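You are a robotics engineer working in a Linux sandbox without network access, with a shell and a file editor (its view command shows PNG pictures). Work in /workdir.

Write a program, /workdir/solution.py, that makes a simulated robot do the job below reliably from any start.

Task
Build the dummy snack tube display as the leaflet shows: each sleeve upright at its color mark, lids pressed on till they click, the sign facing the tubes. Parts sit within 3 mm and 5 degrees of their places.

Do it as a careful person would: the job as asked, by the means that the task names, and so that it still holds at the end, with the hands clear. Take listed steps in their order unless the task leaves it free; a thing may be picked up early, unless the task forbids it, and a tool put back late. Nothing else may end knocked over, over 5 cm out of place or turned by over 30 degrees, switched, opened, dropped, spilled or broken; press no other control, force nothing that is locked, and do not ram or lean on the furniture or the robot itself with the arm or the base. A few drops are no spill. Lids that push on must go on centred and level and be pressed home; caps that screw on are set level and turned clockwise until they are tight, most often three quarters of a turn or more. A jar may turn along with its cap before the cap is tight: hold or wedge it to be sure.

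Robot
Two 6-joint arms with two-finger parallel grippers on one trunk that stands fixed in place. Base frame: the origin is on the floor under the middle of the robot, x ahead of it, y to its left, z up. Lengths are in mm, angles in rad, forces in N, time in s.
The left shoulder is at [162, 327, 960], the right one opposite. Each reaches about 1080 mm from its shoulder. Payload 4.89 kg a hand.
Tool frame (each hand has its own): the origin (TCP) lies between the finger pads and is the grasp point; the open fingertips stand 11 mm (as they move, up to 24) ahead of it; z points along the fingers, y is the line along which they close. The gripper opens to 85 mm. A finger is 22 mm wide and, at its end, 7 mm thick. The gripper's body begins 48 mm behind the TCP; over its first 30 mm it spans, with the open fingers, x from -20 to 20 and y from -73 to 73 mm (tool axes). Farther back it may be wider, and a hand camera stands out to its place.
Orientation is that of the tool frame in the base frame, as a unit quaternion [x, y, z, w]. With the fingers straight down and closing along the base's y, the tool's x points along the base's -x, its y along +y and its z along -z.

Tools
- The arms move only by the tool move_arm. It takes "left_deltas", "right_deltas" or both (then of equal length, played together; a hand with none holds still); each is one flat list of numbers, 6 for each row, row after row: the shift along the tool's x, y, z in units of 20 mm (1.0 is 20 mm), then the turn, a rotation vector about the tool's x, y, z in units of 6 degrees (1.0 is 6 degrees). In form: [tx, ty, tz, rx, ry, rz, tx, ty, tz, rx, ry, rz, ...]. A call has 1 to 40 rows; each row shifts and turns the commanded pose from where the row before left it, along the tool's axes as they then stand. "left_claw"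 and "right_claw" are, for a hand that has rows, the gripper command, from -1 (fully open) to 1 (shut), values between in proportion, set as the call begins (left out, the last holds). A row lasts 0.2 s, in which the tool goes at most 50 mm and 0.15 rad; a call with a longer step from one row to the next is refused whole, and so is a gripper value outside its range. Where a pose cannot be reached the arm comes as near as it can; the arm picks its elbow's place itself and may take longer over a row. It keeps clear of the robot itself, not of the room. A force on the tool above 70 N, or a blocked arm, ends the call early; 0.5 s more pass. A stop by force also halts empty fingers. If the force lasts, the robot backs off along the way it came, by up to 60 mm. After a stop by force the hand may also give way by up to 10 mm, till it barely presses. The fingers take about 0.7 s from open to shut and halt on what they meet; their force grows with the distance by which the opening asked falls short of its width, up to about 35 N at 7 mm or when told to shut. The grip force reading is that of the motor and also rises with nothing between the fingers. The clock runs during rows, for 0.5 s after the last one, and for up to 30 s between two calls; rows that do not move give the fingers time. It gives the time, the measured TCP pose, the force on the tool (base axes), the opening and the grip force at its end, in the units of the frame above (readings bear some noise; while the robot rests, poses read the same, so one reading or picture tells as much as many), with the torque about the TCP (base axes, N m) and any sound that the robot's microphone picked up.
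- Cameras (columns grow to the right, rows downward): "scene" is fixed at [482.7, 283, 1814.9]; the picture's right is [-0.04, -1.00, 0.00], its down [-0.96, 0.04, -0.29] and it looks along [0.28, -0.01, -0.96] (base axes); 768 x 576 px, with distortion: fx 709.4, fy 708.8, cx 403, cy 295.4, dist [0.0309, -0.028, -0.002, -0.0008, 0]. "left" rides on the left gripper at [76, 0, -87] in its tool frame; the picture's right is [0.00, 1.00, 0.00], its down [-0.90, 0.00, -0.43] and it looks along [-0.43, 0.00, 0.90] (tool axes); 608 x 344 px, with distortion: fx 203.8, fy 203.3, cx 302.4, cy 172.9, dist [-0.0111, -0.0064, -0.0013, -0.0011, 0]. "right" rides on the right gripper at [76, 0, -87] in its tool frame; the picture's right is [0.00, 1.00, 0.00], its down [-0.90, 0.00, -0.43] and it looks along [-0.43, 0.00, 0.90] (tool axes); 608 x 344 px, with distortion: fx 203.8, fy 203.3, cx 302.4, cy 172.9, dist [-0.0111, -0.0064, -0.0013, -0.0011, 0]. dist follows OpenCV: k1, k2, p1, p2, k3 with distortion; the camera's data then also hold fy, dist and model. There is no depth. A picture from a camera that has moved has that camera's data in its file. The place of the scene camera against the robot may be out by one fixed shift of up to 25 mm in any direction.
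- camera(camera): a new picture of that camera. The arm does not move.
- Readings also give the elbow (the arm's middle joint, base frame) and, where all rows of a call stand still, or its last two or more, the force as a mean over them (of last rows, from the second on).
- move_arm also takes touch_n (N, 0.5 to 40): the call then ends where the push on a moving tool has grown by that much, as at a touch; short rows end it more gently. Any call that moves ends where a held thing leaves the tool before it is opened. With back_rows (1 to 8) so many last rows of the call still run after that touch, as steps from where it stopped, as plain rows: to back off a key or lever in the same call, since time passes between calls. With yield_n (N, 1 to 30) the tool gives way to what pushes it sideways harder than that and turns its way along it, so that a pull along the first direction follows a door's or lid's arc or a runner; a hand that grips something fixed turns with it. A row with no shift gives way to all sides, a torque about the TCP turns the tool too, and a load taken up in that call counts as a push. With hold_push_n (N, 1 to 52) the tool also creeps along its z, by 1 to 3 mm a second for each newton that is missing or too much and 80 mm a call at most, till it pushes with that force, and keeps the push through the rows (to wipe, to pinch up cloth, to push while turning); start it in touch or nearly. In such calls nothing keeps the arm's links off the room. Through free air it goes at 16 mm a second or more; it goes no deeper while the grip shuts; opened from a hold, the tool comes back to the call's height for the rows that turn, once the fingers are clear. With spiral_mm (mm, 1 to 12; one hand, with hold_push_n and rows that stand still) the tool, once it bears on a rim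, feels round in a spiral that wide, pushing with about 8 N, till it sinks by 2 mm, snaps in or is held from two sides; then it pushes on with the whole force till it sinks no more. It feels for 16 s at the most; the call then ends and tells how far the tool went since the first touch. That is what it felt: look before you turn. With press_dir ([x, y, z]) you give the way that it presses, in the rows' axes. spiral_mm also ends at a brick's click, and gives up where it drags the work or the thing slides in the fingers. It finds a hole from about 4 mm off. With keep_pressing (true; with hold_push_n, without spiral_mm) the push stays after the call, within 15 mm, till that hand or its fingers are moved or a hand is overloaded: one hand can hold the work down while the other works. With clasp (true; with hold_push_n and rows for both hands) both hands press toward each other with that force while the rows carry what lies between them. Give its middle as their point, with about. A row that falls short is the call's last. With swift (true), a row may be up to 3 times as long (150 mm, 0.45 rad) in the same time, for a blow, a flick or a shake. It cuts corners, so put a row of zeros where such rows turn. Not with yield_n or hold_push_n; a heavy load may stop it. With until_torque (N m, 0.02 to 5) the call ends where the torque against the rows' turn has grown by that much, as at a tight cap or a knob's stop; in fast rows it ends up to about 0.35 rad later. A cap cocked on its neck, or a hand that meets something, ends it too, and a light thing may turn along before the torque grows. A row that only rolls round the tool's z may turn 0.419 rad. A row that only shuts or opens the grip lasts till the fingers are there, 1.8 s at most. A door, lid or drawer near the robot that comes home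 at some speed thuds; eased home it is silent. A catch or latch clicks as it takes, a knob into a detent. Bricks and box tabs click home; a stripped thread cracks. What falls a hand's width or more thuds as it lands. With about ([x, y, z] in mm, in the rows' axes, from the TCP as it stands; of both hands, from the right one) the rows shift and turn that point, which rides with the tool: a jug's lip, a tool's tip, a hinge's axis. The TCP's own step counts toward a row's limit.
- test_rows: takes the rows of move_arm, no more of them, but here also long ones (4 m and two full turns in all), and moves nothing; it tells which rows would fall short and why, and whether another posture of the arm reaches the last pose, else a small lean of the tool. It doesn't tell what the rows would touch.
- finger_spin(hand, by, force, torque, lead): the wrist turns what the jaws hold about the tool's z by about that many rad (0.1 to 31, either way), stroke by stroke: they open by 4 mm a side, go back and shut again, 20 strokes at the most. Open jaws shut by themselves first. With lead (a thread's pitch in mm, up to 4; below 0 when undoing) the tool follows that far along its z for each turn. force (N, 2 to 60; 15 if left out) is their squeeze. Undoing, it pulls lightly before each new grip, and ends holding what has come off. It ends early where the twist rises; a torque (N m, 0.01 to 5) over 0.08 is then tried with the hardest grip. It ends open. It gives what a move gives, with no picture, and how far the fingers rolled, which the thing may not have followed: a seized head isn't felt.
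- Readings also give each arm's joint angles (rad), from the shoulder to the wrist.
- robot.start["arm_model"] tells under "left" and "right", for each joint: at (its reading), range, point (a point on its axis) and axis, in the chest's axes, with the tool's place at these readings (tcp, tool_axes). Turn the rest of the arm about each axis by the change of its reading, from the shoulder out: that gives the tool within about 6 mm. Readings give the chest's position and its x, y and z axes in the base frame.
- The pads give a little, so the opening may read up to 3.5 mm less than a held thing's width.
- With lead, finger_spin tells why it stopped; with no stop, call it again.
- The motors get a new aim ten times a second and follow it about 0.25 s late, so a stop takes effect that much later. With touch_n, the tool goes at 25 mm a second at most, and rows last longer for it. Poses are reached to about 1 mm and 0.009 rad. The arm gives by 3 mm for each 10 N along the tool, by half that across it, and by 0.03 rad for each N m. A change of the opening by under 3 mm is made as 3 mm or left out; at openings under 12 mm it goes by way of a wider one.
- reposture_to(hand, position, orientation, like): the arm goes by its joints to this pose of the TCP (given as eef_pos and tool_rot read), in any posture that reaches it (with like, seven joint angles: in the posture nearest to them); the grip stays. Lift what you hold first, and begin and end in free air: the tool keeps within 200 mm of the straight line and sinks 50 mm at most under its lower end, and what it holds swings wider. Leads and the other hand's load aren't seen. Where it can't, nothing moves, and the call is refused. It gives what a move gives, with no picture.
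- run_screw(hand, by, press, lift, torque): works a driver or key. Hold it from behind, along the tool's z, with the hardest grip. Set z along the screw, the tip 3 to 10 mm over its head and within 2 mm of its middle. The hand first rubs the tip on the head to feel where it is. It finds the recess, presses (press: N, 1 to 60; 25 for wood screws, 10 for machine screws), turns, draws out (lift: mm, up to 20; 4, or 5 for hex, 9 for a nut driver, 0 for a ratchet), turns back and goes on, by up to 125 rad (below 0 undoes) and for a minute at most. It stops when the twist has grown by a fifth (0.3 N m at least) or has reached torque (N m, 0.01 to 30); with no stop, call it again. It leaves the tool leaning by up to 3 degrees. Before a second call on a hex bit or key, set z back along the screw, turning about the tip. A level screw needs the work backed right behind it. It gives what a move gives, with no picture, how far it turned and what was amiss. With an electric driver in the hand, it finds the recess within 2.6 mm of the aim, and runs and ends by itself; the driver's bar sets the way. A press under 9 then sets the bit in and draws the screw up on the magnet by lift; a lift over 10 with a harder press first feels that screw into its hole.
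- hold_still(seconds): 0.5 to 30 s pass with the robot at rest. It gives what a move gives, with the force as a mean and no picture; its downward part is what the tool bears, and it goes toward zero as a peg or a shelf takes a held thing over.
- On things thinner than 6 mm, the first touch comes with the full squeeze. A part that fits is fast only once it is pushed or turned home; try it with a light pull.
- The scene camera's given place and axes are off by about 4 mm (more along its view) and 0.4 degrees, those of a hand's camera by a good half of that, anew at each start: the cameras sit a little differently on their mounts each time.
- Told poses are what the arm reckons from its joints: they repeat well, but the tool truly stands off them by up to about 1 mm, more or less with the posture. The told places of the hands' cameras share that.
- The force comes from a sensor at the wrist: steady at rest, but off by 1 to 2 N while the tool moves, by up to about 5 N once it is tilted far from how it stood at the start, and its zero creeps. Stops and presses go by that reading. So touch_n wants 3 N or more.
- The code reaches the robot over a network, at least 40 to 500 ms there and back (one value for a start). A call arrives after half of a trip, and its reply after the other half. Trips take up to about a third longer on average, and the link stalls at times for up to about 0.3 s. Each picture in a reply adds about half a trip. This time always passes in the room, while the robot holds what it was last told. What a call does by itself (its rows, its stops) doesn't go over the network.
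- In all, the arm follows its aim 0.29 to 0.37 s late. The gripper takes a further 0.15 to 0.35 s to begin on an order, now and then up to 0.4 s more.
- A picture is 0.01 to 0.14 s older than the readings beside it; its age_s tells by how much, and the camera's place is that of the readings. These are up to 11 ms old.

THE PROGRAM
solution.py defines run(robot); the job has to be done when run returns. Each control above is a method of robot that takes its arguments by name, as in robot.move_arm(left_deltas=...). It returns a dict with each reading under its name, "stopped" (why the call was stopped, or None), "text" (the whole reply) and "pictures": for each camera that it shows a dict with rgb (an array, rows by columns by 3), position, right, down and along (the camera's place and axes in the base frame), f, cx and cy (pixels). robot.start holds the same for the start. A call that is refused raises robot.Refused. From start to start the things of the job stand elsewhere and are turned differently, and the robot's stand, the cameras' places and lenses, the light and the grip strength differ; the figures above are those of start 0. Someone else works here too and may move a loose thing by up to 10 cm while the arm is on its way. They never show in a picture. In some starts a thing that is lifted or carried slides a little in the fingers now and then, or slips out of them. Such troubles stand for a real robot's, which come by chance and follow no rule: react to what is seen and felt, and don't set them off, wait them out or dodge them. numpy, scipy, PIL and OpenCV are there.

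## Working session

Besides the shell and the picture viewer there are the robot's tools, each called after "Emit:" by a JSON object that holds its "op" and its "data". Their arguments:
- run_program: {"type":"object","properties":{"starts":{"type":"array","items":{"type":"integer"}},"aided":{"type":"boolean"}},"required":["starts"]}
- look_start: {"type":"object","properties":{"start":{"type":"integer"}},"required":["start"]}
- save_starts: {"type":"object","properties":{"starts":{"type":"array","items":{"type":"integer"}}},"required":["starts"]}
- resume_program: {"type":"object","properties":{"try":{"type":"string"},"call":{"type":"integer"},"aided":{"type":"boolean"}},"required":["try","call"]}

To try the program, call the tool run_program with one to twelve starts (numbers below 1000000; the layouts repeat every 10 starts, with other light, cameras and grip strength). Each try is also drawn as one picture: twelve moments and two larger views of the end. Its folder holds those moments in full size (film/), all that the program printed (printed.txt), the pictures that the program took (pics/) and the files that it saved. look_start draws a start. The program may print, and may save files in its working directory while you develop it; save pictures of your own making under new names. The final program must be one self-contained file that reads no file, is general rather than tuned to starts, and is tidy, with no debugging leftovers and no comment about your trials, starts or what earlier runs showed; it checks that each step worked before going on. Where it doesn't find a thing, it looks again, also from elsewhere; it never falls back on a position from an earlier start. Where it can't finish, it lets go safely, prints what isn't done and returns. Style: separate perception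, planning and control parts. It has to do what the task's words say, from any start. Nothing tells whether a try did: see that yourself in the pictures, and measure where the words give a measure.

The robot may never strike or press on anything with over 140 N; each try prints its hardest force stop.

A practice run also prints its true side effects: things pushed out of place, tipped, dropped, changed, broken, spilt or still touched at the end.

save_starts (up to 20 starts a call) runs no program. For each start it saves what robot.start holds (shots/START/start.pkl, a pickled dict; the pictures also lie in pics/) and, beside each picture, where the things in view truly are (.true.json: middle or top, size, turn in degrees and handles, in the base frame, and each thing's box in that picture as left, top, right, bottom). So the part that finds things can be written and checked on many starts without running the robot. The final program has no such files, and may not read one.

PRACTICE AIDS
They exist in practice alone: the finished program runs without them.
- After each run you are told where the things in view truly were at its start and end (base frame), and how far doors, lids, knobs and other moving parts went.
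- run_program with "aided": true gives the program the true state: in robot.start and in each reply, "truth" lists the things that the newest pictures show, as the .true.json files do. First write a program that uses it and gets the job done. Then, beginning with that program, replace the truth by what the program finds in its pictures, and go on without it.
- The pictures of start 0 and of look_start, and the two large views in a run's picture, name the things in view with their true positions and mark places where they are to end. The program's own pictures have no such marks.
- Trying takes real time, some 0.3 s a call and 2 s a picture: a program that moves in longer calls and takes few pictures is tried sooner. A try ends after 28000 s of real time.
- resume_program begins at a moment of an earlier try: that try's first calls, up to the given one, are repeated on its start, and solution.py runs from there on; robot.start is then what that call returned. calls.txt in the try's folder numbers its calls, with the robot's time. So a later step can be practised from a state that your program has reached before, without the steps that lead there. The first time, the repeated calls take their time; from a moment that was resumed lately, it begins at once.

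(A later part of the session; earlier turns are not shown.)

```bash
cd /workdir && cat dev/p1_world.py
```

```text
def small_motion(values):
    return Frame(np.array(values[:3], float), turn(values[3:6]))


def refit(sightings, frame, pivot, spread, reaches=(4.0, 2.5, 1.5, 1.5)):
    """Fits a thing's frame to its edges. Returns the frame and the fit.

    The spread tells how far it may shift along and turn about the pivot's axes, and the glow.
    """
    free = np.flatnonzero(spread)

    def placed(values):
        full = np.zeros(7)
        full[free] = values
        return pivot @ small_motion(full) @ pivot.inverse() @ frame, full[6]

    def model(values):
        moved, glow = placed(values)
        return [(sighting.view.frame.inverse() @ moved, glow) for sighting in sightings]

    fit = adjust(sightings, model, np.array(spread, float)[free], reaches)
    return placed(fit.values)[0], fit


def rate(view, kind, frame, depth):
    """How well a thing with this frame suits the picture, and the share of its outline that is in sight."""
    edges, share = edge_scores(view, kind, frame.p[None], frame.R, depth)
    return edges[0] * math.sqrt(color_scores(view, kind, frame.p[None], frame.R, depth, glare=True)[0]), share[0]


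def facing_pixels(view, frame, points, normals, depth, least_cosine=0.08):
    """The pixels of those of a thing's points that are in sight and face the camera."""
    local = view.frame.to_local(frame.to_world(points))
    facing = (unit(frame.to_local(view.frame.p) - points) * normals).sum(-1) > least_cosine
    return view.lens(local[view.unhidden(local, depth) & facing])


def color_counts(view, frame, points, normals, depth):
    """How many of those show each of the sleeves' colours."""
    pixels = facing_pixels(view, frame, points, normals, depth)
    return np.array([view.at(view.colors[name], pixels).sum() for name in COLORS], float)


def side_colors(view, sleeve, depth, heights=(20, 35, 50, 65, 75)):
    normals = np.array([heading(angle) for angle in np.arange(36) * np.pi / 18 for _ in heights])
    points = SHAPES["sleeve"].radius * normals + np.outer(np.tile(heights, 36), UP)
    return color_counts(view, sleeve.frame, points, normals, depth)


def band_evidence(view, sleeve, depth):
    """How many more points show the sleeve's colour at its top than at its foot, where the silver band is."""
    top = SHAPES["sleeve"].height
    return side_colors(view, sleeve, depth, (top - 2.5, top - 4)).max() - side_colors(view, sleeve, depth, (2.5, 4)).max()


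FOUND = 0.6         # the least score of a thing that is found anew
STILL_THERE = 0.42  # the least score of a thing that is seen where it is expected
PART_HEIGHT = 86.0  # no part stands taller on the table


class World:
    """What is known of the table, kept up to date from the pictures."""

    def __init__(self):
        self.table_z = NOMINAL_TABLE_Z
        self.cameras = {"scene": Calibration(30.0), "left": Calibration(2.5), "right": Calibration(2.5)}
        self.stand = self.leaflet = self.rest = self.sign = None
        self.stand_home = None          # the stand's frame as measured from many sides
        self.marks = None               # the colour at each pocket
        self.loose = []                 # the parts that are not yet in the display
        self.stacks = ([], [], [])      # the parts at each pocket, from the bottom up
        self.held = self.holder = self.grip = None      # a thing, the hand's name, its frame in the tool's
        self.last_seen = None           # the place of the thing that was last missed
        self.fell_from = 0.0            # the height of its top over the table
        self.ruled_out = []             # (kind, place) of what looked like a part and was none
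        self.trodden = []               # places on which things have stood: the table spans them

    def things(self, without=()):
        every = [self.stand, self.leaflet, self.rest, self.sign, *self.loose, *itertools.chain(*self.stacks)]
        return [thing for thing in every if thing and thing is not self.held and thing not in without]

    def lacking(self, kind):
        """How many parts of a kind are unaccounted for."""
        return 3 - sum(thing.kind == kind for thing in itertools.chain(self.loose, *self.stacks))

    def is_complete(self):
        return self.stand and self.sign and not any(self.lacking(kind) for kind in SHAPES)

    def headroom(self):
        """The height over the table below which there may be something that is not where it is thought to be."""
        if not (self.sign and self.sign.sure):
            return SIGN_HEIGHT + 40
        if self.is_complete() and all(part.sure for part in self.loose):
            return PART_HEIGHT + 18
        return max(PART_HEIGHT + STAND_HEIGHT, self.fell_from) + 15

    def open_pockets(self, kind):
        """Those at which a part of this kind comes next."""
        return [index for index, stack in enumerate(self.stacks) if len(stack) == list(SHAPES).index(kind)]

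    def pocket(self, index):
        """The middle of a pocket's floor."""
        return self.stand.frame.to_world([POCKET_X[index], POCKET_Y, STAND_HEIGHT - POCKET_DEPTH])

    def seat(self, index, kind):
        """Where the foot of the next part at a pocket belongs: centred on the part that is there."""
        stack = self.stacks[index]
        middle = stack[-1].frame.p if stack else self.pocket(index)
        return np.r_[middle[:2], self.pocket(index)[2] + SHAPES[kind].seat]

    def slot(self):
        """The frame of the sign once it is home."""
        return self.stand.frame @ Frame(np.array([0.0, SLOT_Y, STAND_HEIGHT - SLOT_DEPTH]))

    def ground(self, step, near=None, within=750.0):
        """A grid of points on the table's plane, or on the stand where that is."""
        if near is None and self.stand is None:
            return grid(np.arange(350, 1200, step), np.arange(-1150, 1150, step), [self.table_z])
        middle = (self.stand.frame.p if near is None else near)[:2]
        offsets = grid(*[np.arange(-within, within, step)] * 2)
        offsets = offsets[np.linalg.norm(offsets, axis=1) < within]
        points = np.c_[middle + offsets, np.full(len(offsets), self.table_z)]
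        if self.stand:
            points[self.stand.distance(points + UP) < 0, 2] += STAND_HEIGHT
        return points

    def ground_under(self, thing):
        """The point of the table or the stand's top under a thing's middle."""
        place = np.r_[thing.centre[:2], self.table_z]
        return place + STAND_HEIGHT * UP * (self.stand.distance(place + UP) < 0)

    def lies_flat(self, part):
        """Whether a part stands upright on the table or on the stand's top."""
        return part.frame.tilt < 0.01 and abs(part.frame.p[2] - self.ground_under(part)[2]) < 1.5

    def move_stand(self, frame):
        """The parts in the display go along."""
        change = frame @ self.stand.frame.inverse()
        for thing in [self.stand, *itertools.chain(*self.stacks)]:
            thing.frame = change @ thing.frame

    def take_up(self, thing, holder, grip):
        self.held, self.holder, self.grip = thing, holder, grip

    def let_go(self):
        """Takes note that the held thing is out of the fingers, and returns it."""
        thing = self.held
        self.held = self.holder = self.grip = None
        return thing

    def doubt(self, thing):
        """Takes note that a thing may have been moved, or have fallen from where it was."""
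        thing.sure, self.last_seen = False, thing.centre
        self.fell_from = thing.surface()[:, 2].max() - self.table_z

    def stack(self, part, index):
        self.loose.remove(part)
        self.stacks[index].append(part)

    # ---- finding what is not known

    def survey(self, view, least=FOUND):
        """Looks for all that is unaccounted for."""
        if self.stand is None:
            self.stand = self._find_one(view, "stand", self.ground(8.0))
            if self.stand is None:
                return
        if self.leaflet is None:
            self.leaflet = self._find_one(view, "leaflet", self.ground(12.0, within=600.0), LEAFLET_LEAN)
        if self.rest is None and self.sign is None:
            ground = self.ground(7.0)
            self.rest = self._find_one(view, "rest", ground[ground[:, 2] < self.table_z + 1], least=0.55)
            self.sign = self.rest and Thing("sign", self.rest.frame.shifted(REST_FLOOR * UP), self.rest.error)
        self._find_parts(view, least)

    def _find_one(self, view, kind, ground, tilt=0.0, least=0.65):
        found = find(view, kind, ground, view.depth_of(self.things()), tilt, 3)
        return Thing(kind, found[0][1], view.error(found[0][1].p)) if found and found[0][0] > least else None

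    def _find_parts(self, view, least):
        """Once the work has begun, parts may have fallen over, and what is found wants a closer look."""
        begun, depth, ground = self.marks is not None, view.depth_of(self.things()), self.ground(4.0)
        ground = ground[view.error(ground) < view.calibration.slack + 4.5]
        found = [(score, Thing(kind, frame, view.error(frame.p) + 1, not begun)) for kind in SHAPES if self.lacking(kind)
                 for tilt in (0.0,) + begun * FALLEN_TILTS[kind]
                 for score, frame in find(view, kind, ground, depth, tilt, self.lacking(kind) + 4)]
        for score, part in sorted(found, key=lambda pair: -pair[0]):
            crowded = any(thing.distance(part.centre) < 6 for thing in self.things())
            ruled_out = any(kind == part.kind and np.linalg.norm(place - part.centre) < 40 for kind, place in self.ruled_out)
            if score > least and self.lacking(part.kind) and not crowded and not ruled_out:
                self.loose.append(part)
                self.measure(view, part)
                if not begun:
                    self.trodden.append(part.frame.p)

    def locate(self, part, views):
        """Finds how a doubted part lies, near where it was. If it is not there, it is unaccounted for."""
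        kind, shape = part.kind, SHAPES[part.kind]
        stacked = [other for other in itertools.chain(*self.stacks) if other.kind != kind]
        depths = [view.depth_of(self.things([part, *stacked])) for view in views]
        tries = []
        for rough in self._rough_frames(part, views, depths):
            for frame in (rough, rough @ upside_down(shape.height))[:1 + (shape.height > 40)]:
                guess = Thing(kind, frame, 1.0)
                guess.frame = refit([Sighting(view, kind, depth) for view, depth in zip(views, depths)], frame,
                                    Frame(guess.centre, frame.R), [3, 3, 3, 0.1, 0.1, 0, 0.3], (3.0, 2.0, 1.5, 1.5))[0]
                tries.append((self._credit(guess, views, depths), guess))
        score, guess = max(tries, key=lambda pair: pair[0])
        if score < STILL_THERE:
            self.loose.remove(part)
            self.ruled_out.append((kind, part.centre))
            return False
        part.frame, part.error, part.sure, part.votes = self._settled(guess), 1.0, True, guess.votes
        self.ruled_out.clear()
        for index in self.open_pockets(kind) if kind != "weight" and part.upright else ():
            belongs = kind != "sleeve" or part.color == self.marks[index]
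            if belongs and np.linalg.norm(part.frame.p - self.seat(index, kind)) < 3.5:
                part.frame = Frame(np.r_[part.frame.p[:2], self.seat(index, kind)[2]])
                self.stack(part, index)
        return True

    def _rough_frames(self, part, views, depths):
        """Frames that suit the views: bred from ways to rest on the ground or a seat, and from any pose at all."""
        kind, ground = part.kind, self.ground(4.0, part.centre, 135.0)
        groups = [[frame for view, depth in zip(views, depths) for _, frame in find(view, kind, ground, depth, tilt, 2)]
                  for tilt in (0.0,) + FALLEN_TILTS[kind]]
        groups += [[Frame(self.seat(index, kind)) for index in self.open_pockets(kind)]]
        for group in filter(None, groups):
            yield swarm(views, depths, kind, np.array([Thing(kind, frame).centre for frame in group]),
                        np.array([frame.R[:, 2] for frame in group]))
        random = np.random.default_rng(0)
        centres = np.r_[part.centre[:2], self.table_z] + random.uniform((-90, -90, 8), (90, 90, 160), (30000, 3))
        yield swarm(views, depths, kind, centres, random.normal(size=centres.shape))

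    def _credit(self, guess, views, depths):
        """How well a guess at a part suits the views; nothing if it can't be so."""
        if guess.kind == "lid" and guess.frame.tilt > np.pi / 2:
            guess.frame = guess.frame @ upside_down(SHAPES["lid"].height)
        sunk = max(self.table_z - guess.surface()[:, 2].min(), -self.stand.distance(guess.surface()).min() - POCKET_DEPTH)
        if sunk > 3 or any(other.kind == guess.kind and other.sure and other.distance(guess.centre) < 3
                           for other in self.things()):
            return 0.0
        scores = sorted(rate(view, guess.kind, guess.frame, depth)[0] for view, depth in zip(views, depths))
        score = np.average(scores, weights=np.minimum(np.arange(len(scores)) + 0.5, 1))
        if guess.kind == "sleeve":
            guess.votes = sum(side_colors(view, guess, depth) for view, depth in zip(views, depths))
            band = sum(band_evidence(view, guess, depth) for view, depth in zip(views, depths))
            return score + 0.15 * math.tanh(band / 30) if guess.color else 0.0
        return score

    def _settled(self, part):
        """A part's frame, set right on the ground if it all but rests there."""
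        frame = Frame(part.frame.p, axes_along(part.frame.R[:, 2]))
        for tilt in (0.0, np.pi / 2, np.pi):
            rested = resting(part.kind, self.ground_under(part), frame.yaw, tilt)
            if abs(frame.tilt - tilt) < 0.07 and abs(Thing(part.kind, rested).centre[2] - part.centre[2]) < 2.5:
                return rested
        return frame

    # ---- following what is known

    def measure(self, view, part, least_share=0.45):
        """Fits a resting part anew. Tells whether it is there, or None if too little of it is in sight."""
        depth, error = view.depth_of(self.things([part])), view.error(part.frame.p)
        if rate(view, part.kind, part.frame, depth)[1] < least_share:
            return None
        slack = 1.5 * max(min(part.error, 5.0), min(error, 5.0)) + 1
        pixels = slack * view.focal[0] / np.linalg.norm(part.centre - view.frame.p)
        frame, fit = refit([Sighting(view, part.kind, depth)], part.frame, Frame(part.centre),
                           [slack, slack, 0, 0, 0, 0 if part.upright else 0.1, 0.3], (np.clip(pixels, 3, 7), 2.5, 1.5, 1.5))
        score, share = rate(view, part.kind, frame, depth)
        if score < STILL_THERE and (fit.match < 0.55 or error > 1.5):
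            return False if share > 0.75 and score < 0.25 and fit.match < 0.45 else None
        if error <= part.error + 0.3 or np.linalg.norm(frame.p - part.frame.p) > slack:
            part.frame, part.error = frame, error
        if part.kind == "sleeve":
            part.votes = part.votes + side_colors(view, part, depth)
        return True

    def review(self, view):
        """Checks the loose parts that are well in sight, doubting those that are gone. Returns those seen."""
        seen = []
        for part in self.loose:
            near = part is not self.held and part.sure and view.error(part.frame.p) < view.calibration.slack + 4
            there = self.measure(view, part) if near else None
            if there:
                seen.append(part)
            elif there is False:
                self.doubt(part)
        return seen

    def measure_stand(self, view, also=()):
        """Fits the stand anew in a hand's view, searching for it if it has been moved. Tells whether it is seen."""
        depth, home = view.depth_of(self.things() + list(also)), self.stand_home
        for searched in (False, True):
            frame = home or self.stand.frame
            if searched:
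                found = find(view, "stand", grid(*[np.arange(-130, 131, 8.0)] * 2, [0]) + frame.p, depth, 0.0, 2)
                if not found or found[0][0] < 0.5:
                    return False
                frame = found[0][1]
            slack = [1.2, 1.2, 0.5, 0, 0, 0.005] if home and not searched else [3, 3, 1 if home else 4, 0, 0, 0.02]
            frame, fit = refit([Sighting(view, "stand", depth)], frame, frame, slack + [0.3], (6.0, 3.0, 2.0, 1.5, 1.5))
            if fit.match > 0.45 + 0.15 * searched and fit.count > 40:
                self.move_stand(frame)
                if home and np.abs(self.stand.surface() - Thing("stand", home).surface()).max() > 3:
                    self.stand_home = frame
                return True
        return False

    def register(self, view, slack):
        """Corrects the place of a view's camera by the stand. Tells whether that is seen well enough."""
        rough, depth = view.frame, view.depth_of(self.things() + [self.held] * bool(self.held))
        fit = adjust([Sighting(view, "stand", depth)],
                     lambda values: [((rough @ small_motion(values)).inverse() @ self.stand.frame, values[6])],
                     [slack] * 3 + [0.005] * 3 + [0.3], (4.0, 3.0, 2.0, 1.5))
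        if fit.match > 0.45:
            view.frame = rough @ small_motion(fit.values)
        return fit.match > 0.45

    def calibrate_hand(self, name, views):
        """Fits the stand, the table's height and the true place of a hand's camera to several views."""
        stand = self.stand.frame
        sightings = [Sighting(view, "stand", view.depth_of(self.things())) for view in views]

        def placed(values):
            return Frame(stand.p + values[:3], turn_z(values[3]) @ stand.R)

        def model(values):
            frame, correction = placed(values), small_motion(values[4:10])
            return [((view.told @ correction @ small_motion(own)).inverse() @ frame, own[6])
                    for view, own in zip(views, values[10:].reshape(-1, 7))]

        each_view = [0.2, 0.2, 0.2, 0.0007, 0.0007, 0.0007, 0.4]
        fit = adjust(sightings, model, [6, 6, 6, 0.03, 3, 3, 3, 0.006, 0.006, 0.006] + each_view * len(views),
                     (9.0, 6.0, 3.0, 2.0, 1.5, 1.5))
        if fit.match < 0.75:
            return False
        self.cameras[name] = Calibration(0.0, small_motion(fit.values[4:10]))
        self.move_stand(placed(fit.values))
        self.stand_home, self.table_z = self.stand.frame, self.stand.frame.p[2]
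        for view in views:
            view.frame, view.calibration = view.told @ self.cameras[name].correction, self.cameras[name]
        return True

    def align_scene(self, view, stand_as_seen):
        """Corrects the scene camera, and all that it has found, by the stand's true place."""
        shift = self.stand.frame.p - stand_as_seen
        for thing in self.things([self.stand]):
            thing.frame, thing.error = thing.frame.shifted(shift), 4.0
        rough = view.frame = view.frame.shifted(shift)
        self.register(view, 15.0)
        self.cameras["scene"] = view.calibration = Calibration(2.0, view.told.inverse() @ view.frame)
        for thing, tilt in [(self.leaflet, LEAFLET_LEAN), (self.rest, 0.0)] + [(part, 0.0) for part in self.loose]:
            if thing:
                ray = rough.to_local(thing.centre) @ view.frame.R.T
                place = view.frame.p + ray * (thing.centre[2] - view.frame.p[2]) / ray[2]
                thing.frame = resting(thing.kind, np.r_[place[:2], self.table_z], thing.frame.yaw, tilt)
        if self.rest:
            self.sign.frame = self.rest.frame.shifted(REST_FLOOR * UP)
        self.trodden = [thing.frame.p for thing in self.things()]

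    def read_marks(self, views):
        counts = np.zeros((3, len(COLORS)))
        for view in views:
            depth = view.depth_of(self.things())
            for index, x in enumerate(POCKET_X):
                points = grid(x + np.linspace(-20, 20, 5), MARK_Y + np.array([-2, 2]), [STAND_HEIGHT])
                counts[index] += color_counts(view, self.stand.frame, points, UP, depth)
        order = max(itertools.permutations(range(3)), key=lambda order: counts[range(3), order].sum())
        if (counts[range(3), order] > 5).sum() >= 2:
            self.marks = [COLORS[index] for index in order]
        return self.marks

    def measure_held(self, view, tool):
        """Sees whether the held thing has slid between the pads, and how. Tells whether it is seen."""
        kind, before = self.held.kind, tool @ self.grip
        depth = view.depth_of(self.things() if kind == "sign" else [])
        pads = tool @ Frame(np.array([0.0, 0.0, 8.0]))
        slack = [2, 0.3, 2, 0.004, 0.025, 0, 0.3] if kind in SHAPES else [3, 0.8, 3, 0.003, 0.025, 0.003, 0.3]

        def fitted(frame, reach):
            return refit([Sighting(view, kind, depth)], frame, pads, slack, (reach, 2.0, 1.5, 1.5))

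        def merit(pair):
            return (pair[1].match - 0.2 * np.linalg.norm(pair[0].R - before.R)
                    - 0.004 * np.linalg.norm(pair[0].p - before.p))

        tries = [fitted(before, 3.0)]
        slides = grid(np.arange(-15, 16, 1.5), [0], np.arange(-9, 25, 1.5))
        for angle in np.radians(np.arange(-33, 34, 3 if kind in SHAPES else 1.5)) if tries[0][1].match < 0.55 else ():
            tipped = before.turned(angle * tool.R[:, 1], pads.p)
            places = tipped.p + slides @ tool.R.T
            tries.append(fitted(Frame(places[edge_scores(view, kind, places, tipped.R, depth)[0].argmax()], tipped.R), 2.5))
        frame, fit = max(tries, key=merit)
        same = np.linalg.norm(before.to_local(frame.p) / [1.2, 1.2, 2.2]) < 1 and angle_between(frame, before) < 0.022
        if fit.match > 0.28 and not same:
            self.grip = tool.inverse() @ frame
        self.held.frame = tool @ self.grip
        return fit.match > 0.28

    def measure_placed(self, view, part):
        """Fits a part that has just been let go on the stand. Tells whether it is seen there."""
        depth = view.depth_of([thing for thing in self.things([part])
                               if np.linalg.norm((thing.frame.p - part.frame.p)[:2]) > 20])
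        slack = 0.4 if part.kind == "weight" else 1.5
        frame, fit = refit([Sighting(view, part.kind, depth)], part.frame, Frame(part.centre),
                           [slack, slack, slack / 2, 0, 0, 0, 0.3], (3.5, 2.0, 1.5, 1.5))
        part.frame = frame
        return edge_scores(view, part.kind, frame.p[None], frame.R, depth)[0][0] > 0.35 and fit.match > 0.25

    def measure_sign(self, views):
        """Fits the upright sign to some views, turning its frame round if it faces the other way."""
        sign = self.sign
        depths = [view.depth_of(self.things([sign])) for view in views]
        points = grid(np.linspace(-85, 85, 8), [0], np.linspace(30, 170, 6))
        pinkness = 0.0
        for view, depth, side in [(*pair, side) for pair in zip(views, depths) for side in (-1, 1)]:
            pixels = facing_pixels(view, sign.frame, points, np.array([0, side, 0]), depth, 0.2)
            pinkness -= side * (view.at(view.colors["pink"], pixels).sum() - 0.25 * len(pixels))
        frame = sign.frame if pinkness >= 0 else sign.frame @ standing(0, 0, 0, np.pi)
        sightings = [Sighting(view, "sign", depth) for view, depth in zip(views, depths)]
        slack = sign.error + 2
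        reaches = (12.0, 8.0, 5.0, 3.0, 2.0, 1.5) if slack > 4 else (4.0, 2.5, 1.5)
        tries = [refit(sightings, frame.turned(lean * frame.R[:, 0], frame.p), frame,
                       [slack, slack, slack / 4, 0.04, slack / 400, slack / 150, 0], reaches)
                 for lean in (0.0, 0.018, -0.018, 0.036, -0.036, 0.054, -0.054)]
        frame, fit = max(tries, key=lambda pair: pair[1].match)
        if abs(pinkness) < 4 or fit.match < 0.35 or fit.count < 60:
            return False
        sign.frame, sign.error, sign.sure = frame, 1.0, True
        return True

    def sign_errors(self):
        """How far the ends of the sign's foot are from their places at the most, and its middle across the slot."""
        ends, slot = np.array([[-SIGN_HALF, 0, 0], [SIGN_HALF, 0, 0]]), self.slot()
        return np.abs(slot.to_local(self.sign.frame.to_world(ends)) - ends).max(), slot.to_local(self.sign.centre)[1]
```

```bash
cd /workdir && cat dev/p2_plan.py
```

```text
# ======================================================================================
# Planning
# ======================================================================================

FLIP = np.diag([-1.0, 1.0, -1.0])


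def tool_frames(poses):
    """Places and axes for rows of (x, y, z, yaw, lean, roll).

    With all angles zero the fingers point down and the hand's camera looks along +x. The lean
    is about the closing line: above zero it lowers the camera, below zero it raises it.
    """
    poses = np.atleast_2d(poses)
    axes = Rotation.from_euler("ZYX", poses[:, 3:] * [1, -1, 1]).as_matrix() @ FLIP
    return poses[:, :3], axes


def tool_frame(place, yaw, lean=0.0, roll=0.0):
    places, axes = tool_frames(np.r_[place, yaw, lean, roll])
    return Frame(places[0], axes[0])


def tool_pose(frame):
    return np.r_[frame.p, Rotation.from_matrix(frame.R @ FLIP).as_euler("ZYX") * [1, -1, 1]]


LINK_RADII = np.array([50.0, 66.0, 66.0, 66.0, 50.0, 50.0, 50.0, 75.0])


class Arm:
    """Kinematics of one arm in its elbow-up posture; the left arm mirrors the right one."""

    def __init__(self, name, start):
        model = start["arm_model"][name]
        point, axis = np.array(model["point"]), np.array(model["axis"])
        across = axis[1]
        wrist = point[6] + axis[6] * ((point[5] - point[6]) @ axis[6])

        def span(a, b):
            return np.linalg.norm(b - a - across * ((b - a) @ across))

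        self.name = name
        self.mount = np.array(start["chest position"]) + point[0]
        self.mirror = np.array([1.0, -np.sign(point[0][1]), 1.0])
        self.upper, self.fore = span(point[1], point[3]), span(point[3], point[4])
        self.longest = self.upper + self.fore - 4.0
        self.offset = abs((wrist - point[0]) @ across)
        self.link = np.linalg.norm(wrist - point[5])
        self.tool = np.linalg.norm(np.array(model["tcp"]) - wrist)
        self.roll_limit = model["range"][6][1]

    def solve(self, places, axes):
        """For each pose: the reach to spare (mm; below zero it fails), the last joint, the links."""
        z, x = axes[:, :, 2] * self.mirror, axes[:, :, 0] * self.mirror
        wrist = (places - self.mount) * self.mirror - self.tool * z
        far = np.maximum(np.hypot(wrist[:, 0], wrist[:, 1]), self.offset + 1)
        swing = np.arctan2(wrist[:, 1], wrist[:, 0]) - np.arcsin(self.offset / far)
        out = np.stack([np.cos(swing), np.sin(swing), 0 * swing], 1)
        across = np.cross(UP, out)
        link = unit(np.cross(z, across))
        knee = wrist - self.link * link
        hinge = knee - self.offset * across
        r, h = (hinge * out).sum(1), hinge[:, 2]
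        span = np.hypot(r, h)
        bend = np.arccos(np.clip((span ** 2 + self.upper ** 2 - self.fore ** 2) / (2 * span * self.upper), -1, 1))
        rise = np.arctan2(h, r) + bend
        elbow = self.upper * (np.cos(rise)[:, None] * out + np.sin(rise)[:, None] * UP)
        roll = np.arctan2(-(np.cross(z, link) * x).sum(1), -(link * x).sum(1))
        spare = np.minimum.reduce([
            self.longest - span, span - 230.0, r - 120.0,
            500 * (self.roll_limit - 0.07 - np.abs(roll)),
            500 * (0.85 - np.abs((z * across).sum(1))),
            500 * (1.3 - np.abs(swing))])
        links = np.stack([wrist + 55 * z, wrist, knee, hinge, 0.75 * hinge + 0.25 * elbow,
                          0.5 * (hinge + elbow), 0.25 * hinge + 0.75 * elbow, elbow], 1)
        return spare, roll, links * self.mirror + self.mount

    def balls(self, tool):
        """The arm's links as balls in the base frame."""
        links = np.vstack([self.solve(tool.p[None], tool.R[None])[2][0], self.mount])
        along = np.linspace(0, len(links) - 1, 41)
        return np.stack([np.interp(along, np.arange(len(links)), column)
                         for column in (*links.T, np.r_[LINK_RADII, 70.0])], 1)

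    def parked(self, bearing=0.6, distance=380.0):
        """A tool frame high and near the mount, swung outward by the bearing."""
        return tool_frame(self.mount + distance * heading(-bearing * self.mirror[1]) + 140 * UP, 0.0)

    def to_polar(self, pose):
        """(distance, bearing, z, yaw, lean, roll) about the mount, the yaw as the wrist can reach it."""
        dx, dy = pose[:2] - self.mount[:2]
        distance, bearing = math.hypot(dx, dy), math.atan2(dy, dx)
        roll = self.solve(*tool_frames(pose))[1][0]
        middle = bearing - self.mirror[1] * roll
        return np.r_[distance, bearing, pose[2], middle + wrap(pose[3] - middle), pose[4:]]

    def from_polar(self, polar):
        poses = np.array(np.atleast_2d(polar), float)
        distance, bearing = poses[:, 0].copy(), poses[:, 1].copy()
        poses[:, 0] = self.mount[0] + distance * np.cos(bearing)
        poses[:, 1] = self.mount[1] + distance * np.sin(bearing)
        return poses


def part_balls(kind):
    """A part as balls in its own frame."""
    if kind == "sign":
        points = np.r_[grid(np.linspace(-96, 96, 13), [0], [4]), grid(np.linspace(-96, 96, 7), [0], (35, 70, 105, 140, 176))]
        return np.c_[points, np.full(len(points), 4.0)]
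    shape = SHAPES[kind]
    levels = np.linspace(5, shape.height - 5, 4) if shape.height > 40 else [5.0]
    points = [(shape.radius - 5) * heading(angle) + z * UP for angle in np.arange(10) * np.pi / 5 for z in levels]
    return np.c_[points + [5 * UP], np.full(len(points) + 1, 5.5)]


FAR = 45.0          # gaps beyond this are not told apart
SAFE_HEIGHT = 104.0  # over the table; no loose part stands this tall


class Planner:
    """Checks poses and finds ways for one arm among the things on the table."""

    def __init__(self, arm, things, table_z):
        self.arm, self.table_z = arm, table_z
        self.things = [(thing, thing.surface().min(0), thing.surface().max(0)) for thing in things]

    def check(self, places, axes, balls):
        """For each pose: the reach to spare, the least gap to any thing, and each ball's height over the table."""
        spare, _, links = self.arm.solve(places, axes)
        centres = np.concatenate([np.einsum("nij,bj->nbi", axes, balls[:, :3]) + places[:, None], links], 1)
        radii = np.broadcast_to(np.r_[balls[:, 3], LINK_RADII], centres.shape[:2])
        heights = centres[..., 2] - radii - self.table_z
        low, high = centres - (radii + FAR)[..., None], centres + (radii + FAR)[..., None]
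        least, most = low.min((0, 1)), high.max((0, 1))
        gaps = np.full(radii.shape, FAR)
        for thing, thing_low, thing_high in self.things:
            if (least < thing_high).all() and (most > thing_low).all():
                near = ((low < thing_high) & (high > thing_low)).all(-1)
                gaps[near] = np.minimum(gaps[near], thing.distance(centres[near]) - radii[near])
        return spare, gaps.min(1), heights

    def rate(self, choices, balls):
        """For each choice, a list of tool frames: the least reach to spare and the least gap.

        The fingertips may come down to the table.
        """
        frames = list(itertools.chain(*choices))
        spare, gaps, heights = self.check(np.array([f.p for f in frames]), np.array([f.R for f in frames]), balls)
        heights[:, :len(balls)] += 12.0 * (balls[:, 3] <= 4)
        gaps = np.minimum(gaps, heights.min(1))
        return spare.reshape(len(choices), -1).min(1), gaps.reshape(len(choices), -1).min(1)

    def sees(self, eye, target):
        """Whether nothing stands between a place and the surroundings of a target."""
        line = np.linspace(eye, target + 45 * unit(eye - target), 40)
        return all(thing.distance(line).min() > 6 for thing, _, _ in self.things)

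    def _sample(self, corners, step):
        """Poses along polar corners; each corner comes twice, so that the arm does not cut it."""
        pieces = []
        for a, b in zip(corners, corners[1:]):
            change = np.abs(b - a)
            length = np.linalg.norm([change[0], change[1] * max(a[0], b[0]), change[2]])
            count = max(1, math.ceil(max(length / step, np.linalg.norm(change[3:]) / min(0.125, step / 200))))
            pieces.append(np.linspace(a, b, count + 1))
        return self.arm.from_polar(self._within_reach(np.vstack(pieces)))

    def _within_reach(self, polar):
        """Draws polar poses in toward the mount as far as the arm's length asks."""
        polar = np.array(polar)
        for _ in range(4):
            links = self.arm.solve(*tool_frames(self.arm.from_polar(polar)))[2]
            beyond = np.linalg.norm(links[:, 3] - self.arm.mount, axis=1) - self.arm.longest
            if beyond.max() <= -0.2:
                break
            polar[:, 0] -= np.where(beyond > -0.2, 1.1 * (beyond + 0.5), 0)
        return polar

    def _waypoints(self, a, b, lowest):
        """Polar poses through which a way from a to b may lead."""
        random = np.random.default_rng(0)
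        top = max(a[2], b[2])
        points = []
        for end in (a, b):
            for z in {a[2], b[2], top + 30, top + 70, top + 130, top + 200}:
                points += [np.r_[distance, end[1], z, turned[3:]] for turned in (a, b)
                           for distance in (end[0], end[0] - 130, 470.0)]
        for share in random.uniform(-0.1, 1.1, 260):
            point = a + share * (b - a)
            point[3:] = (a + np.clip(share + random.normal(0, 0.3), 0, 1) * (b - a))[3:]
            point[:2] += random.normal(0, (90, 0.12))
            point[2] = random.choice([lowest, lowest + 24, random.uniform(lowest, top + 120)])
            point[3] += random.normal(0, 0.25)
            points.append(point)
        return self._within_reach(points)

    def way(self, start, goal, balls, margin, floor, keep_low=False):
        """Polar corners of a free way between two tool frames, or None.

        All balls stay the floor's height over the table. With keep_low the way rather leads round
        things than over them, so that a part that slips out has not far to fall.
        """
        a, b = self.arm.to_polar(tool_pose(start)), self.arm.to_polar(tool_pose(goal))
        ends = np.array([start.p, goal.p])
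        end_spare, end_gaps, end_heights = self.check(ends, np.array([start.R, goal.R]), balls)
        end_heights = end_heights.min(1)

        def free(poses):
            places, axes = tool_frames(poses)
            spare, gaps, heights = self.check(places, axes, balls)
            away = np.linalg.norm(places[:, None] - ends, axis=-1)
            return ((spare >= np.minimum(0, (end_spare - 0.5 + 0.1 * away).min(1)))
                    & (gaps >= np.minimum(margin, (end_gaps - 1 + 0.2 * away).min(1)))
                    & (heights.min(1) >= np.minimum(floor, (end_heights - 1 + 0.5 * away).min(1))))

        def passable(corners):
            poses = self._sample(corners, 12.0)
            return free(poses).all() and np.abs(np.diff(self.arm.solve(*tool_frames(poses))[1])).max() < 1

        if not keep_low and passable([a, b]):
            return [a, b]
        lowest = (ends[:, 2] - end_heights).max() + floor + 4
        points = self._waypoints(a, b, lowest)
        points = np.vstack([a, b, points[free(self.arm.from_polar(points))]])
        poses = self.arm.from_polar(points) * [1, 1, 1, 90, 120, 120]
        lengths = np.linalg.norm(poses[:, None] - poses, axis=-1)
        dearness = 1 + keep_low * np.clip((poses[:, 2] - lowest) / 35, 0, 3)
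        costs = lengths * (dearness[:, None] + dearness) / 2 + 25
        rough = np.ones(costs.shape, bool)
        for attempt in range(350):
            if attempt == 150:
                costs = np.where(costs > 0, lengths / (dearness[:, None] + dearness) + 25, 0)
            before = dijkstra(costs, indices=1, return_predecessors=True)[1]
            if before[0] < 0:
                return None
            route = [0]
            while route[-1] != 1:
                route.append(before[route[-1]])
            for i, j in zip(route, route[1:]):
                if rough[i, j] and not passable(points[[i, j]]):
                    costs[i, j] = costs[j, i] = 0
                    break
                rough[i, j] = rough[j, i] = False
            else:
                return list(points[route])
        return None

    def frames_along(self, corners, step):
        return [Frame(p, R) for p, R in zip(*tool_frames(self._sample(corners, step)))][1:]

    def viewpoints(self, target, distance, cost, margin):
        """The three cheapest tool frames from which the hand's camera has a free view of a target."""
        angles = grid(YAWS, np.arange(-5, 5) * 0.2, [0])
        axes = tool_frames(np.c_[np.zeros_like(angles), angles])[1]
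        places = target - axes @ (HAND_CAMERA.p + distance * CAMERA_AIM)
        spare, gaps, heights = self.check(places, axes, hand_balls(85.0))
        good = np.flatnonzero((spare > 12) & (gaps >= margin) & (heights.min(1) > SAFE_HEIGHT))
        tools = (Frame(places[i], axes[i]) for i in sorted(good, key=lambda i: cost(*angles[i, :2], axes[i] @ CAMERA_AIM)))
        return list(itertools.islice((tool for tool in tools if self.sees(tool.to_world(HAND_CAMERA.p), target)), 3))


def posed_like(yaw, lean=0.0):
    """The cost of a viewpoint that should have this yaw and lean."""
    return lambda its_yaw, its_lean, _: abs(wrap(its_yaw - yaw)) + 3 * abs(its_lean - lean)


def looking_along(direction, yaw):
    """The cost of a viewpoint that should look this way, with the hand not far from this yaw."""
    return lambda its_yaw, its_lean, aim: (np.linalg.norm(aim - unit(direction)) + 0.15 * abs(its_lean)
                                           + 0.06 * abs(wrap(its_yaw - yaw)))


LIFT = 20.0
CAMERA_AIM = unit(np.array([-0.25, 0.0, 0.97]))    # the middle of what the fingers leave free
HOVER = 11.0                                       # over the height at which a part meets its place
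YAWS = np.radians(np.arange(0, 360, 10))
LEAN_COSTS = {0: 0, -12: 6, 12: 9, -20: 12, 20: 14, -28: 20, 28: 22, -35: 28, 35: 30, -42: 36, 42: 38}


def backed(tool, distance):
    return tool.shifted(-distance * tool.R[:, 2])


def grasp_of(kind, lean):
    """The tool's frame in that of a round part that it holds."""
    shape = SHAPES[kind]
    axes = tool_frame(np.zeros(3), 0.0, lean).R
    tip = fingertip_reach(shape.grip_width)
    if shape.height > 40:
        pad, height = np.array([0, 0, tip - 15.0]), shape.tip_height + 15.0
    else:
        pad = np.array([13.0 * lean, 0, tip])
        height = shape.tip_height + (11 - abs(pad[0])) * abs(math.sin(lean))
    return Frame(height * UP - axes @ pad, axes)


@dataclass
class Move:
    """How one hand takes a part and brings it over its goal. All frames but the goal are the tool's."""
    part: Thing
    opening: float
    look: Frame
    pick: Frame
    lift: Frame
    hover: Frame
    goal: Frame
    cost: float


def look_pose(pick, table_z):
    """Back from a grasp until the fingers are over all loose parts."""
    rise = table_z + SAFE_HEIGHT + 24 - pick.p[2]
    return backed(pick, max(55.0, rise / -pick.R[2, 2]))


def lift_pose(arm, pick, height):
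    """Straight up from a grasp, or back along the fingers where the arm doesn't reach that."""
    above = pick.shifted(height * UP)
    return above if arm.solve(above.p[None], above.R[None])[0][0] > 2 else backed(pick, height / -pick.R[2, 2])


def pose_costs(planner, choices, balls, least_gap):
    """What each choice of tool frames costs for being tight or far; infinite where it can't be done."""
    spare, gaps = planner.rate(choices, balls)
    costs = 2.0 * np.maximum(least_gap + 9 - gaps, 0) + 0.3 * (FAR - gaps) + 0.8 * np.maximum(14 - spare, 0)
    return np.where((spare > 1) & (gaps > least_gap), costs, np.inf)


def carrying_way(planner, kind, grip, start, goal, margin=11.0):
    width = SHAPES[kind].grip_width if kind in SHAPES else BOXES[kind][1]
    balls = np.vstack([hand_balls(width), grip.carry(part_balls(kind))])
    return planner.way(start, goal, balls, margin, 16.0, keep_low=True)


def first_with_way(planner, moves):
    """The cheapest of the moves whose part can be carried."""
    for move in sorted(moves, key=lambda move: move.cost)[:8]:
        if carrying_way(planner, move.part.kind, move.pick.inverse() @ move.part.frame, move.lift, move.hover, 14.0):
            return move
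    return None


def plan_part(arm, world, part, place, drop, beneath=(), tilt=0.0):
    """A move that brings a round part to a place, which it meets the drop's height before it is home."""
    shape = SHAPES[part.kind]
    planner = Planner(arm, world.things([part]), world.table_z)
    at_goal = Planner(arm, world.things([part, *beneath]), world.table_z)
    moves = []
    for degrees, lean_cost in LEAN_COSTS.items():
        grasp = grasp_of(part.kind, math.radians(degrees))
        picks = [part.frame @ standing(0, 0, 0, yaw) @ grasp for yaw in YAWS]
        ways_in = [[pick, backed(pick, 20), backed(pick, 45), look_pose(pick, world.table_z),
                    lift_pose(arm, pick, LIFT)] for pick in picks]
        openings = (min(shape.grip_width + 24, 85), shape.grip_width + 10)
        taking = np.array([pose_costs(planner, ways_in, hand_balls(opening), 3.0) + extra
                           for opening, extra in zip(openings, (0, 12))])
        taking += [20.0 * (not planner.sees(pick.to_world(HAND_CAMERA.p), part.centre)) for pick in picks]
        goals = [resting(part.kind, place, yaw, tilt) for yaw in YAWS]
        ways_out = [[goal @ grasp, (goal @ grasp).shifted((drop + HOVER) * UP), backed(goal @ grasp, 25),
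                     backed(goal @ grasp, 60)] for goal in goals]
        giving = pose_costs(at_goal, ways_out, hand_balls(shape.grip_width + 12), 2.0)
        turns = [np.array([arm.to_polar(tool_pose(choice[0]))[3] for choice in choices]) for choices in (ways_in, ways_out)]
        costs = lean_cost + taking.min(0)[:, None] + giving + 3.0 * np.abs(turns[0][:, None] - turns[1])
        for _ in range(2):
            i, j = np.unravel_index(costs.argmin(), costs.shape)
            if np.isfinite(costs[i, j]):
                moves.append(Move(part, openings[taking[:, i].argmin()], ways_in[i][3], picks[i], ways_in[i][4],
                                  ways_out[j][1], goals[j], costs[i, j]))
                costs[np.abs(wrap(YAWS - YAWS[i])) < 0.6] = np.inf
        if moves and min(move.cost for move in moves) < lean_cost + 25:
            move = first_with_way(planner, moves)
            if move:
                return move
            moves = []
    return first_with_way(planner, moves)


def pairings(world, kind):
    """The (part, pocket)s that may come next, those with short ways first."""
    pockets = [index for index, stack in enumerate(world.stacks) if len(stack) == list(SHAPES).index(kind)]
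    pairs = [(part, index) for part in world.loose for index in pockets
             if part.kind == kind and (kind != "sleeve" or part.color == world.marks[index])]
    along = world.stand.frame.R[:, 0]
    return sorted(pairs, key=lambda pair: world.stand.distance(pair[0].centre) + 40 * (pair[1] != 1)
                  + 0.3 * abs((pair[0].centre - world.pocket(pair[1])) @ along))


def search_targets(world, arm):
    """Places for a hand's camera to look at, each with the hand's yaw: first where a part was last seen."""
    middle = world.stand.frame.p
    first = middle if world.last_seen is None else np.r_[world.last_seen[:2], world.table_z]
    others = sorted(middle + grid((-110, 130), (-480, -240, 0, 240, 480), [0]), key=lambda p: np.linalg.norm(p - first))
    for place, turned in [(first, 0.0), (first, 1.2), (first, -1.2)] + [(place, 0.0) for place in others]:
        yield place, math.atan2(*(place - arm.mount)[1::-1]) + turned


def free_places(world, part, arm):
    """Places on the table with room for a part, well within an arm's reach, the nearest first."""
    hull = cv2.convexHull(np.array(world.trodden, np.float32)[:, :2])
    places = np.array([p for p in world.ground(25.0) if cv2.pointPolygonTest(hull, (p[0], p[1]), False) >= 0])
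    places[:, 2] = world.table_z
    room = np.min([thing.distance(places + z * UP) for thing in world.things([part]) for z in (8, 80)], axis=0)
    far = np.linalg.norm((places - arm.mount)[:, :2], axis=1)
    costs = np.linalg.norm(places - part.centre, axis=1) + 4 * np.maximum(110 - room, 0) + 3 * np.maximum(far - 780, 0)
    costs[(room < 52) | (far > 890)] = np.inf
    chosen = []
    while len(chosen) < 5 and np.isfinite(costs.min()):
        chosen.append(places[costs.argmin()])
        costs[np.linalg.norm(places - chosen[-1], axis=1) < 80] = np.inf
    return chosen


def plan_press(arm, world, top):
    """The frame of the shut hand whose fingertips touch the middle of a lid's top."""
    planner, best = Planner(arm, world.things(), world.table_z), (np.inf, None)
    for degrees in (0, -10, 10, -20, 20, -30):
        lean = math.radians(degrees)
        tip = np.array([11.0 * np.sign(lean), 0.0, fingertip_reach(0.0)])
        tools = [tool_frame(np.zeros(3), yaw, lean) for yaw in YAWS]
        tools = [tool.shifted(top - tool.R @ tip) for tool in tools]
        costs = pose_costs(planner, [[tool.shifted(10 * UP), tool.shifted(40 * UP)] for tool in tools], hand_balls(0.0), 4.0)
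        costs += abs(degrees) + np.abs(arm.solve(np.array([t.p for t in tools]), np.array([t.R for t in tools]))[1])
        if costs.min() < best[0]:
            best = (costs.min(), tools[costs.argmin()])
    return best[1]


SIGN_TILT = math.radians(5)     # within its plane, so that one corner finds the slot first
SIGN_LIFT = REST_HEIGHT - REST_FLOOR + 9
SIGN_INSET = 6.0                # of that corner from its place along the slot


def sign_grasps():
    """(cost, end, the tool's frame in the sign's) for grips of the top edge near one of its ends."""
    grasps = []
    sign = Thing("sign", ORIGIN)
    for end, offset, facing, degrees in itertools.product((-1, 1), (70, 86, 50, 25), (1, -1), range(-60, 61, 10)):
        tool = tool_frame(np.zeros(3), 0.0 if end * facing > 0 else np.pi, math.radians(degrees))
        tool = tool.shifted(np.array([end * offset, 0, SIGN_HEIGHT - 17]) - tool.R @ [0, 0, 9.0])
        body = tool.carry(hand_balls(3.0)[hand_balls(3.0)[:, 2] < -55])
        if (sign.distance(body[:, :3]) - body[:, 3]).min() > 8:
            grasps.append((0.4 * abs(degrees) + 0.3 * abs(offset - 70) + 8 * (facing < 0), end, tool))
    return grasps


def between_pads(grip):
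    """The sign's frame in the tool's, once the fingers have pressed it flat between them."""
    normal = grip.R[:, 1]
    flat = turn(np.cross(normal, [0, np.sign(normal[1]), 0])) @ grip.R
    pads = grip.to_local([0, 0, 9.0]) * [1, 0, 1]
    return Frame([0, 0, 9.0] - flat @ pads, flat)


def sign_corner(end):
    return np.array([end * SIGN_HALF, 0.0, 0.0])


def sign_entry(slot, end, height):
    """The sign's frame, tilted, with the corner at one end over the slot at a height above the stand."""
    corner = slot.to_world(sign_corner(end))
    return slot.turned(end * SIGN_TILT * slot.R[:, 1], corner).shifted(
        (SLOT_DEPTH + height) * UP - end * SIGN_INSET * slot.R[:, 0])


def plan_sign(arm, world):
    """A move that takes the sign from where it stands to over the slot."""
    sign, slot = world.sign, world.slot()
    planner = Planner(arm, world.things([sign]), world.table_z)
    grasps = sign_grasps()
    picks = [sign.frame @ grasp for _, _, grasp in grasps]
    ways_in = [[pick, backed(pick, 50), lift_pose(arm, pick, SIGN_LIFT)] for pick in picks]
    ways_out = [[slot @ grasp, backed(slot @ grasp, 50), sign_entry(slot, end, HOVER) @ grasp,
                 slot.shifted(12 * UP) @ grasp] for _, end, grasp in grasps]
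    costs = (pose_costs(planner, ways_in, hand_balls(40.0), 6.0) + pose_costs(planner, ways_out, hand_balls(30.0), 5.0)
             + [cost for cost, _, _ in grasps])
    return first_with_way(planner, [Move(sign, 40.0, taking[1], taking[0], taking[2], giving[2], slot, cost)
                                    for taking, giving, cost in zip(ways_in, ways_out, costs) if np.isfinite(cost)])
```

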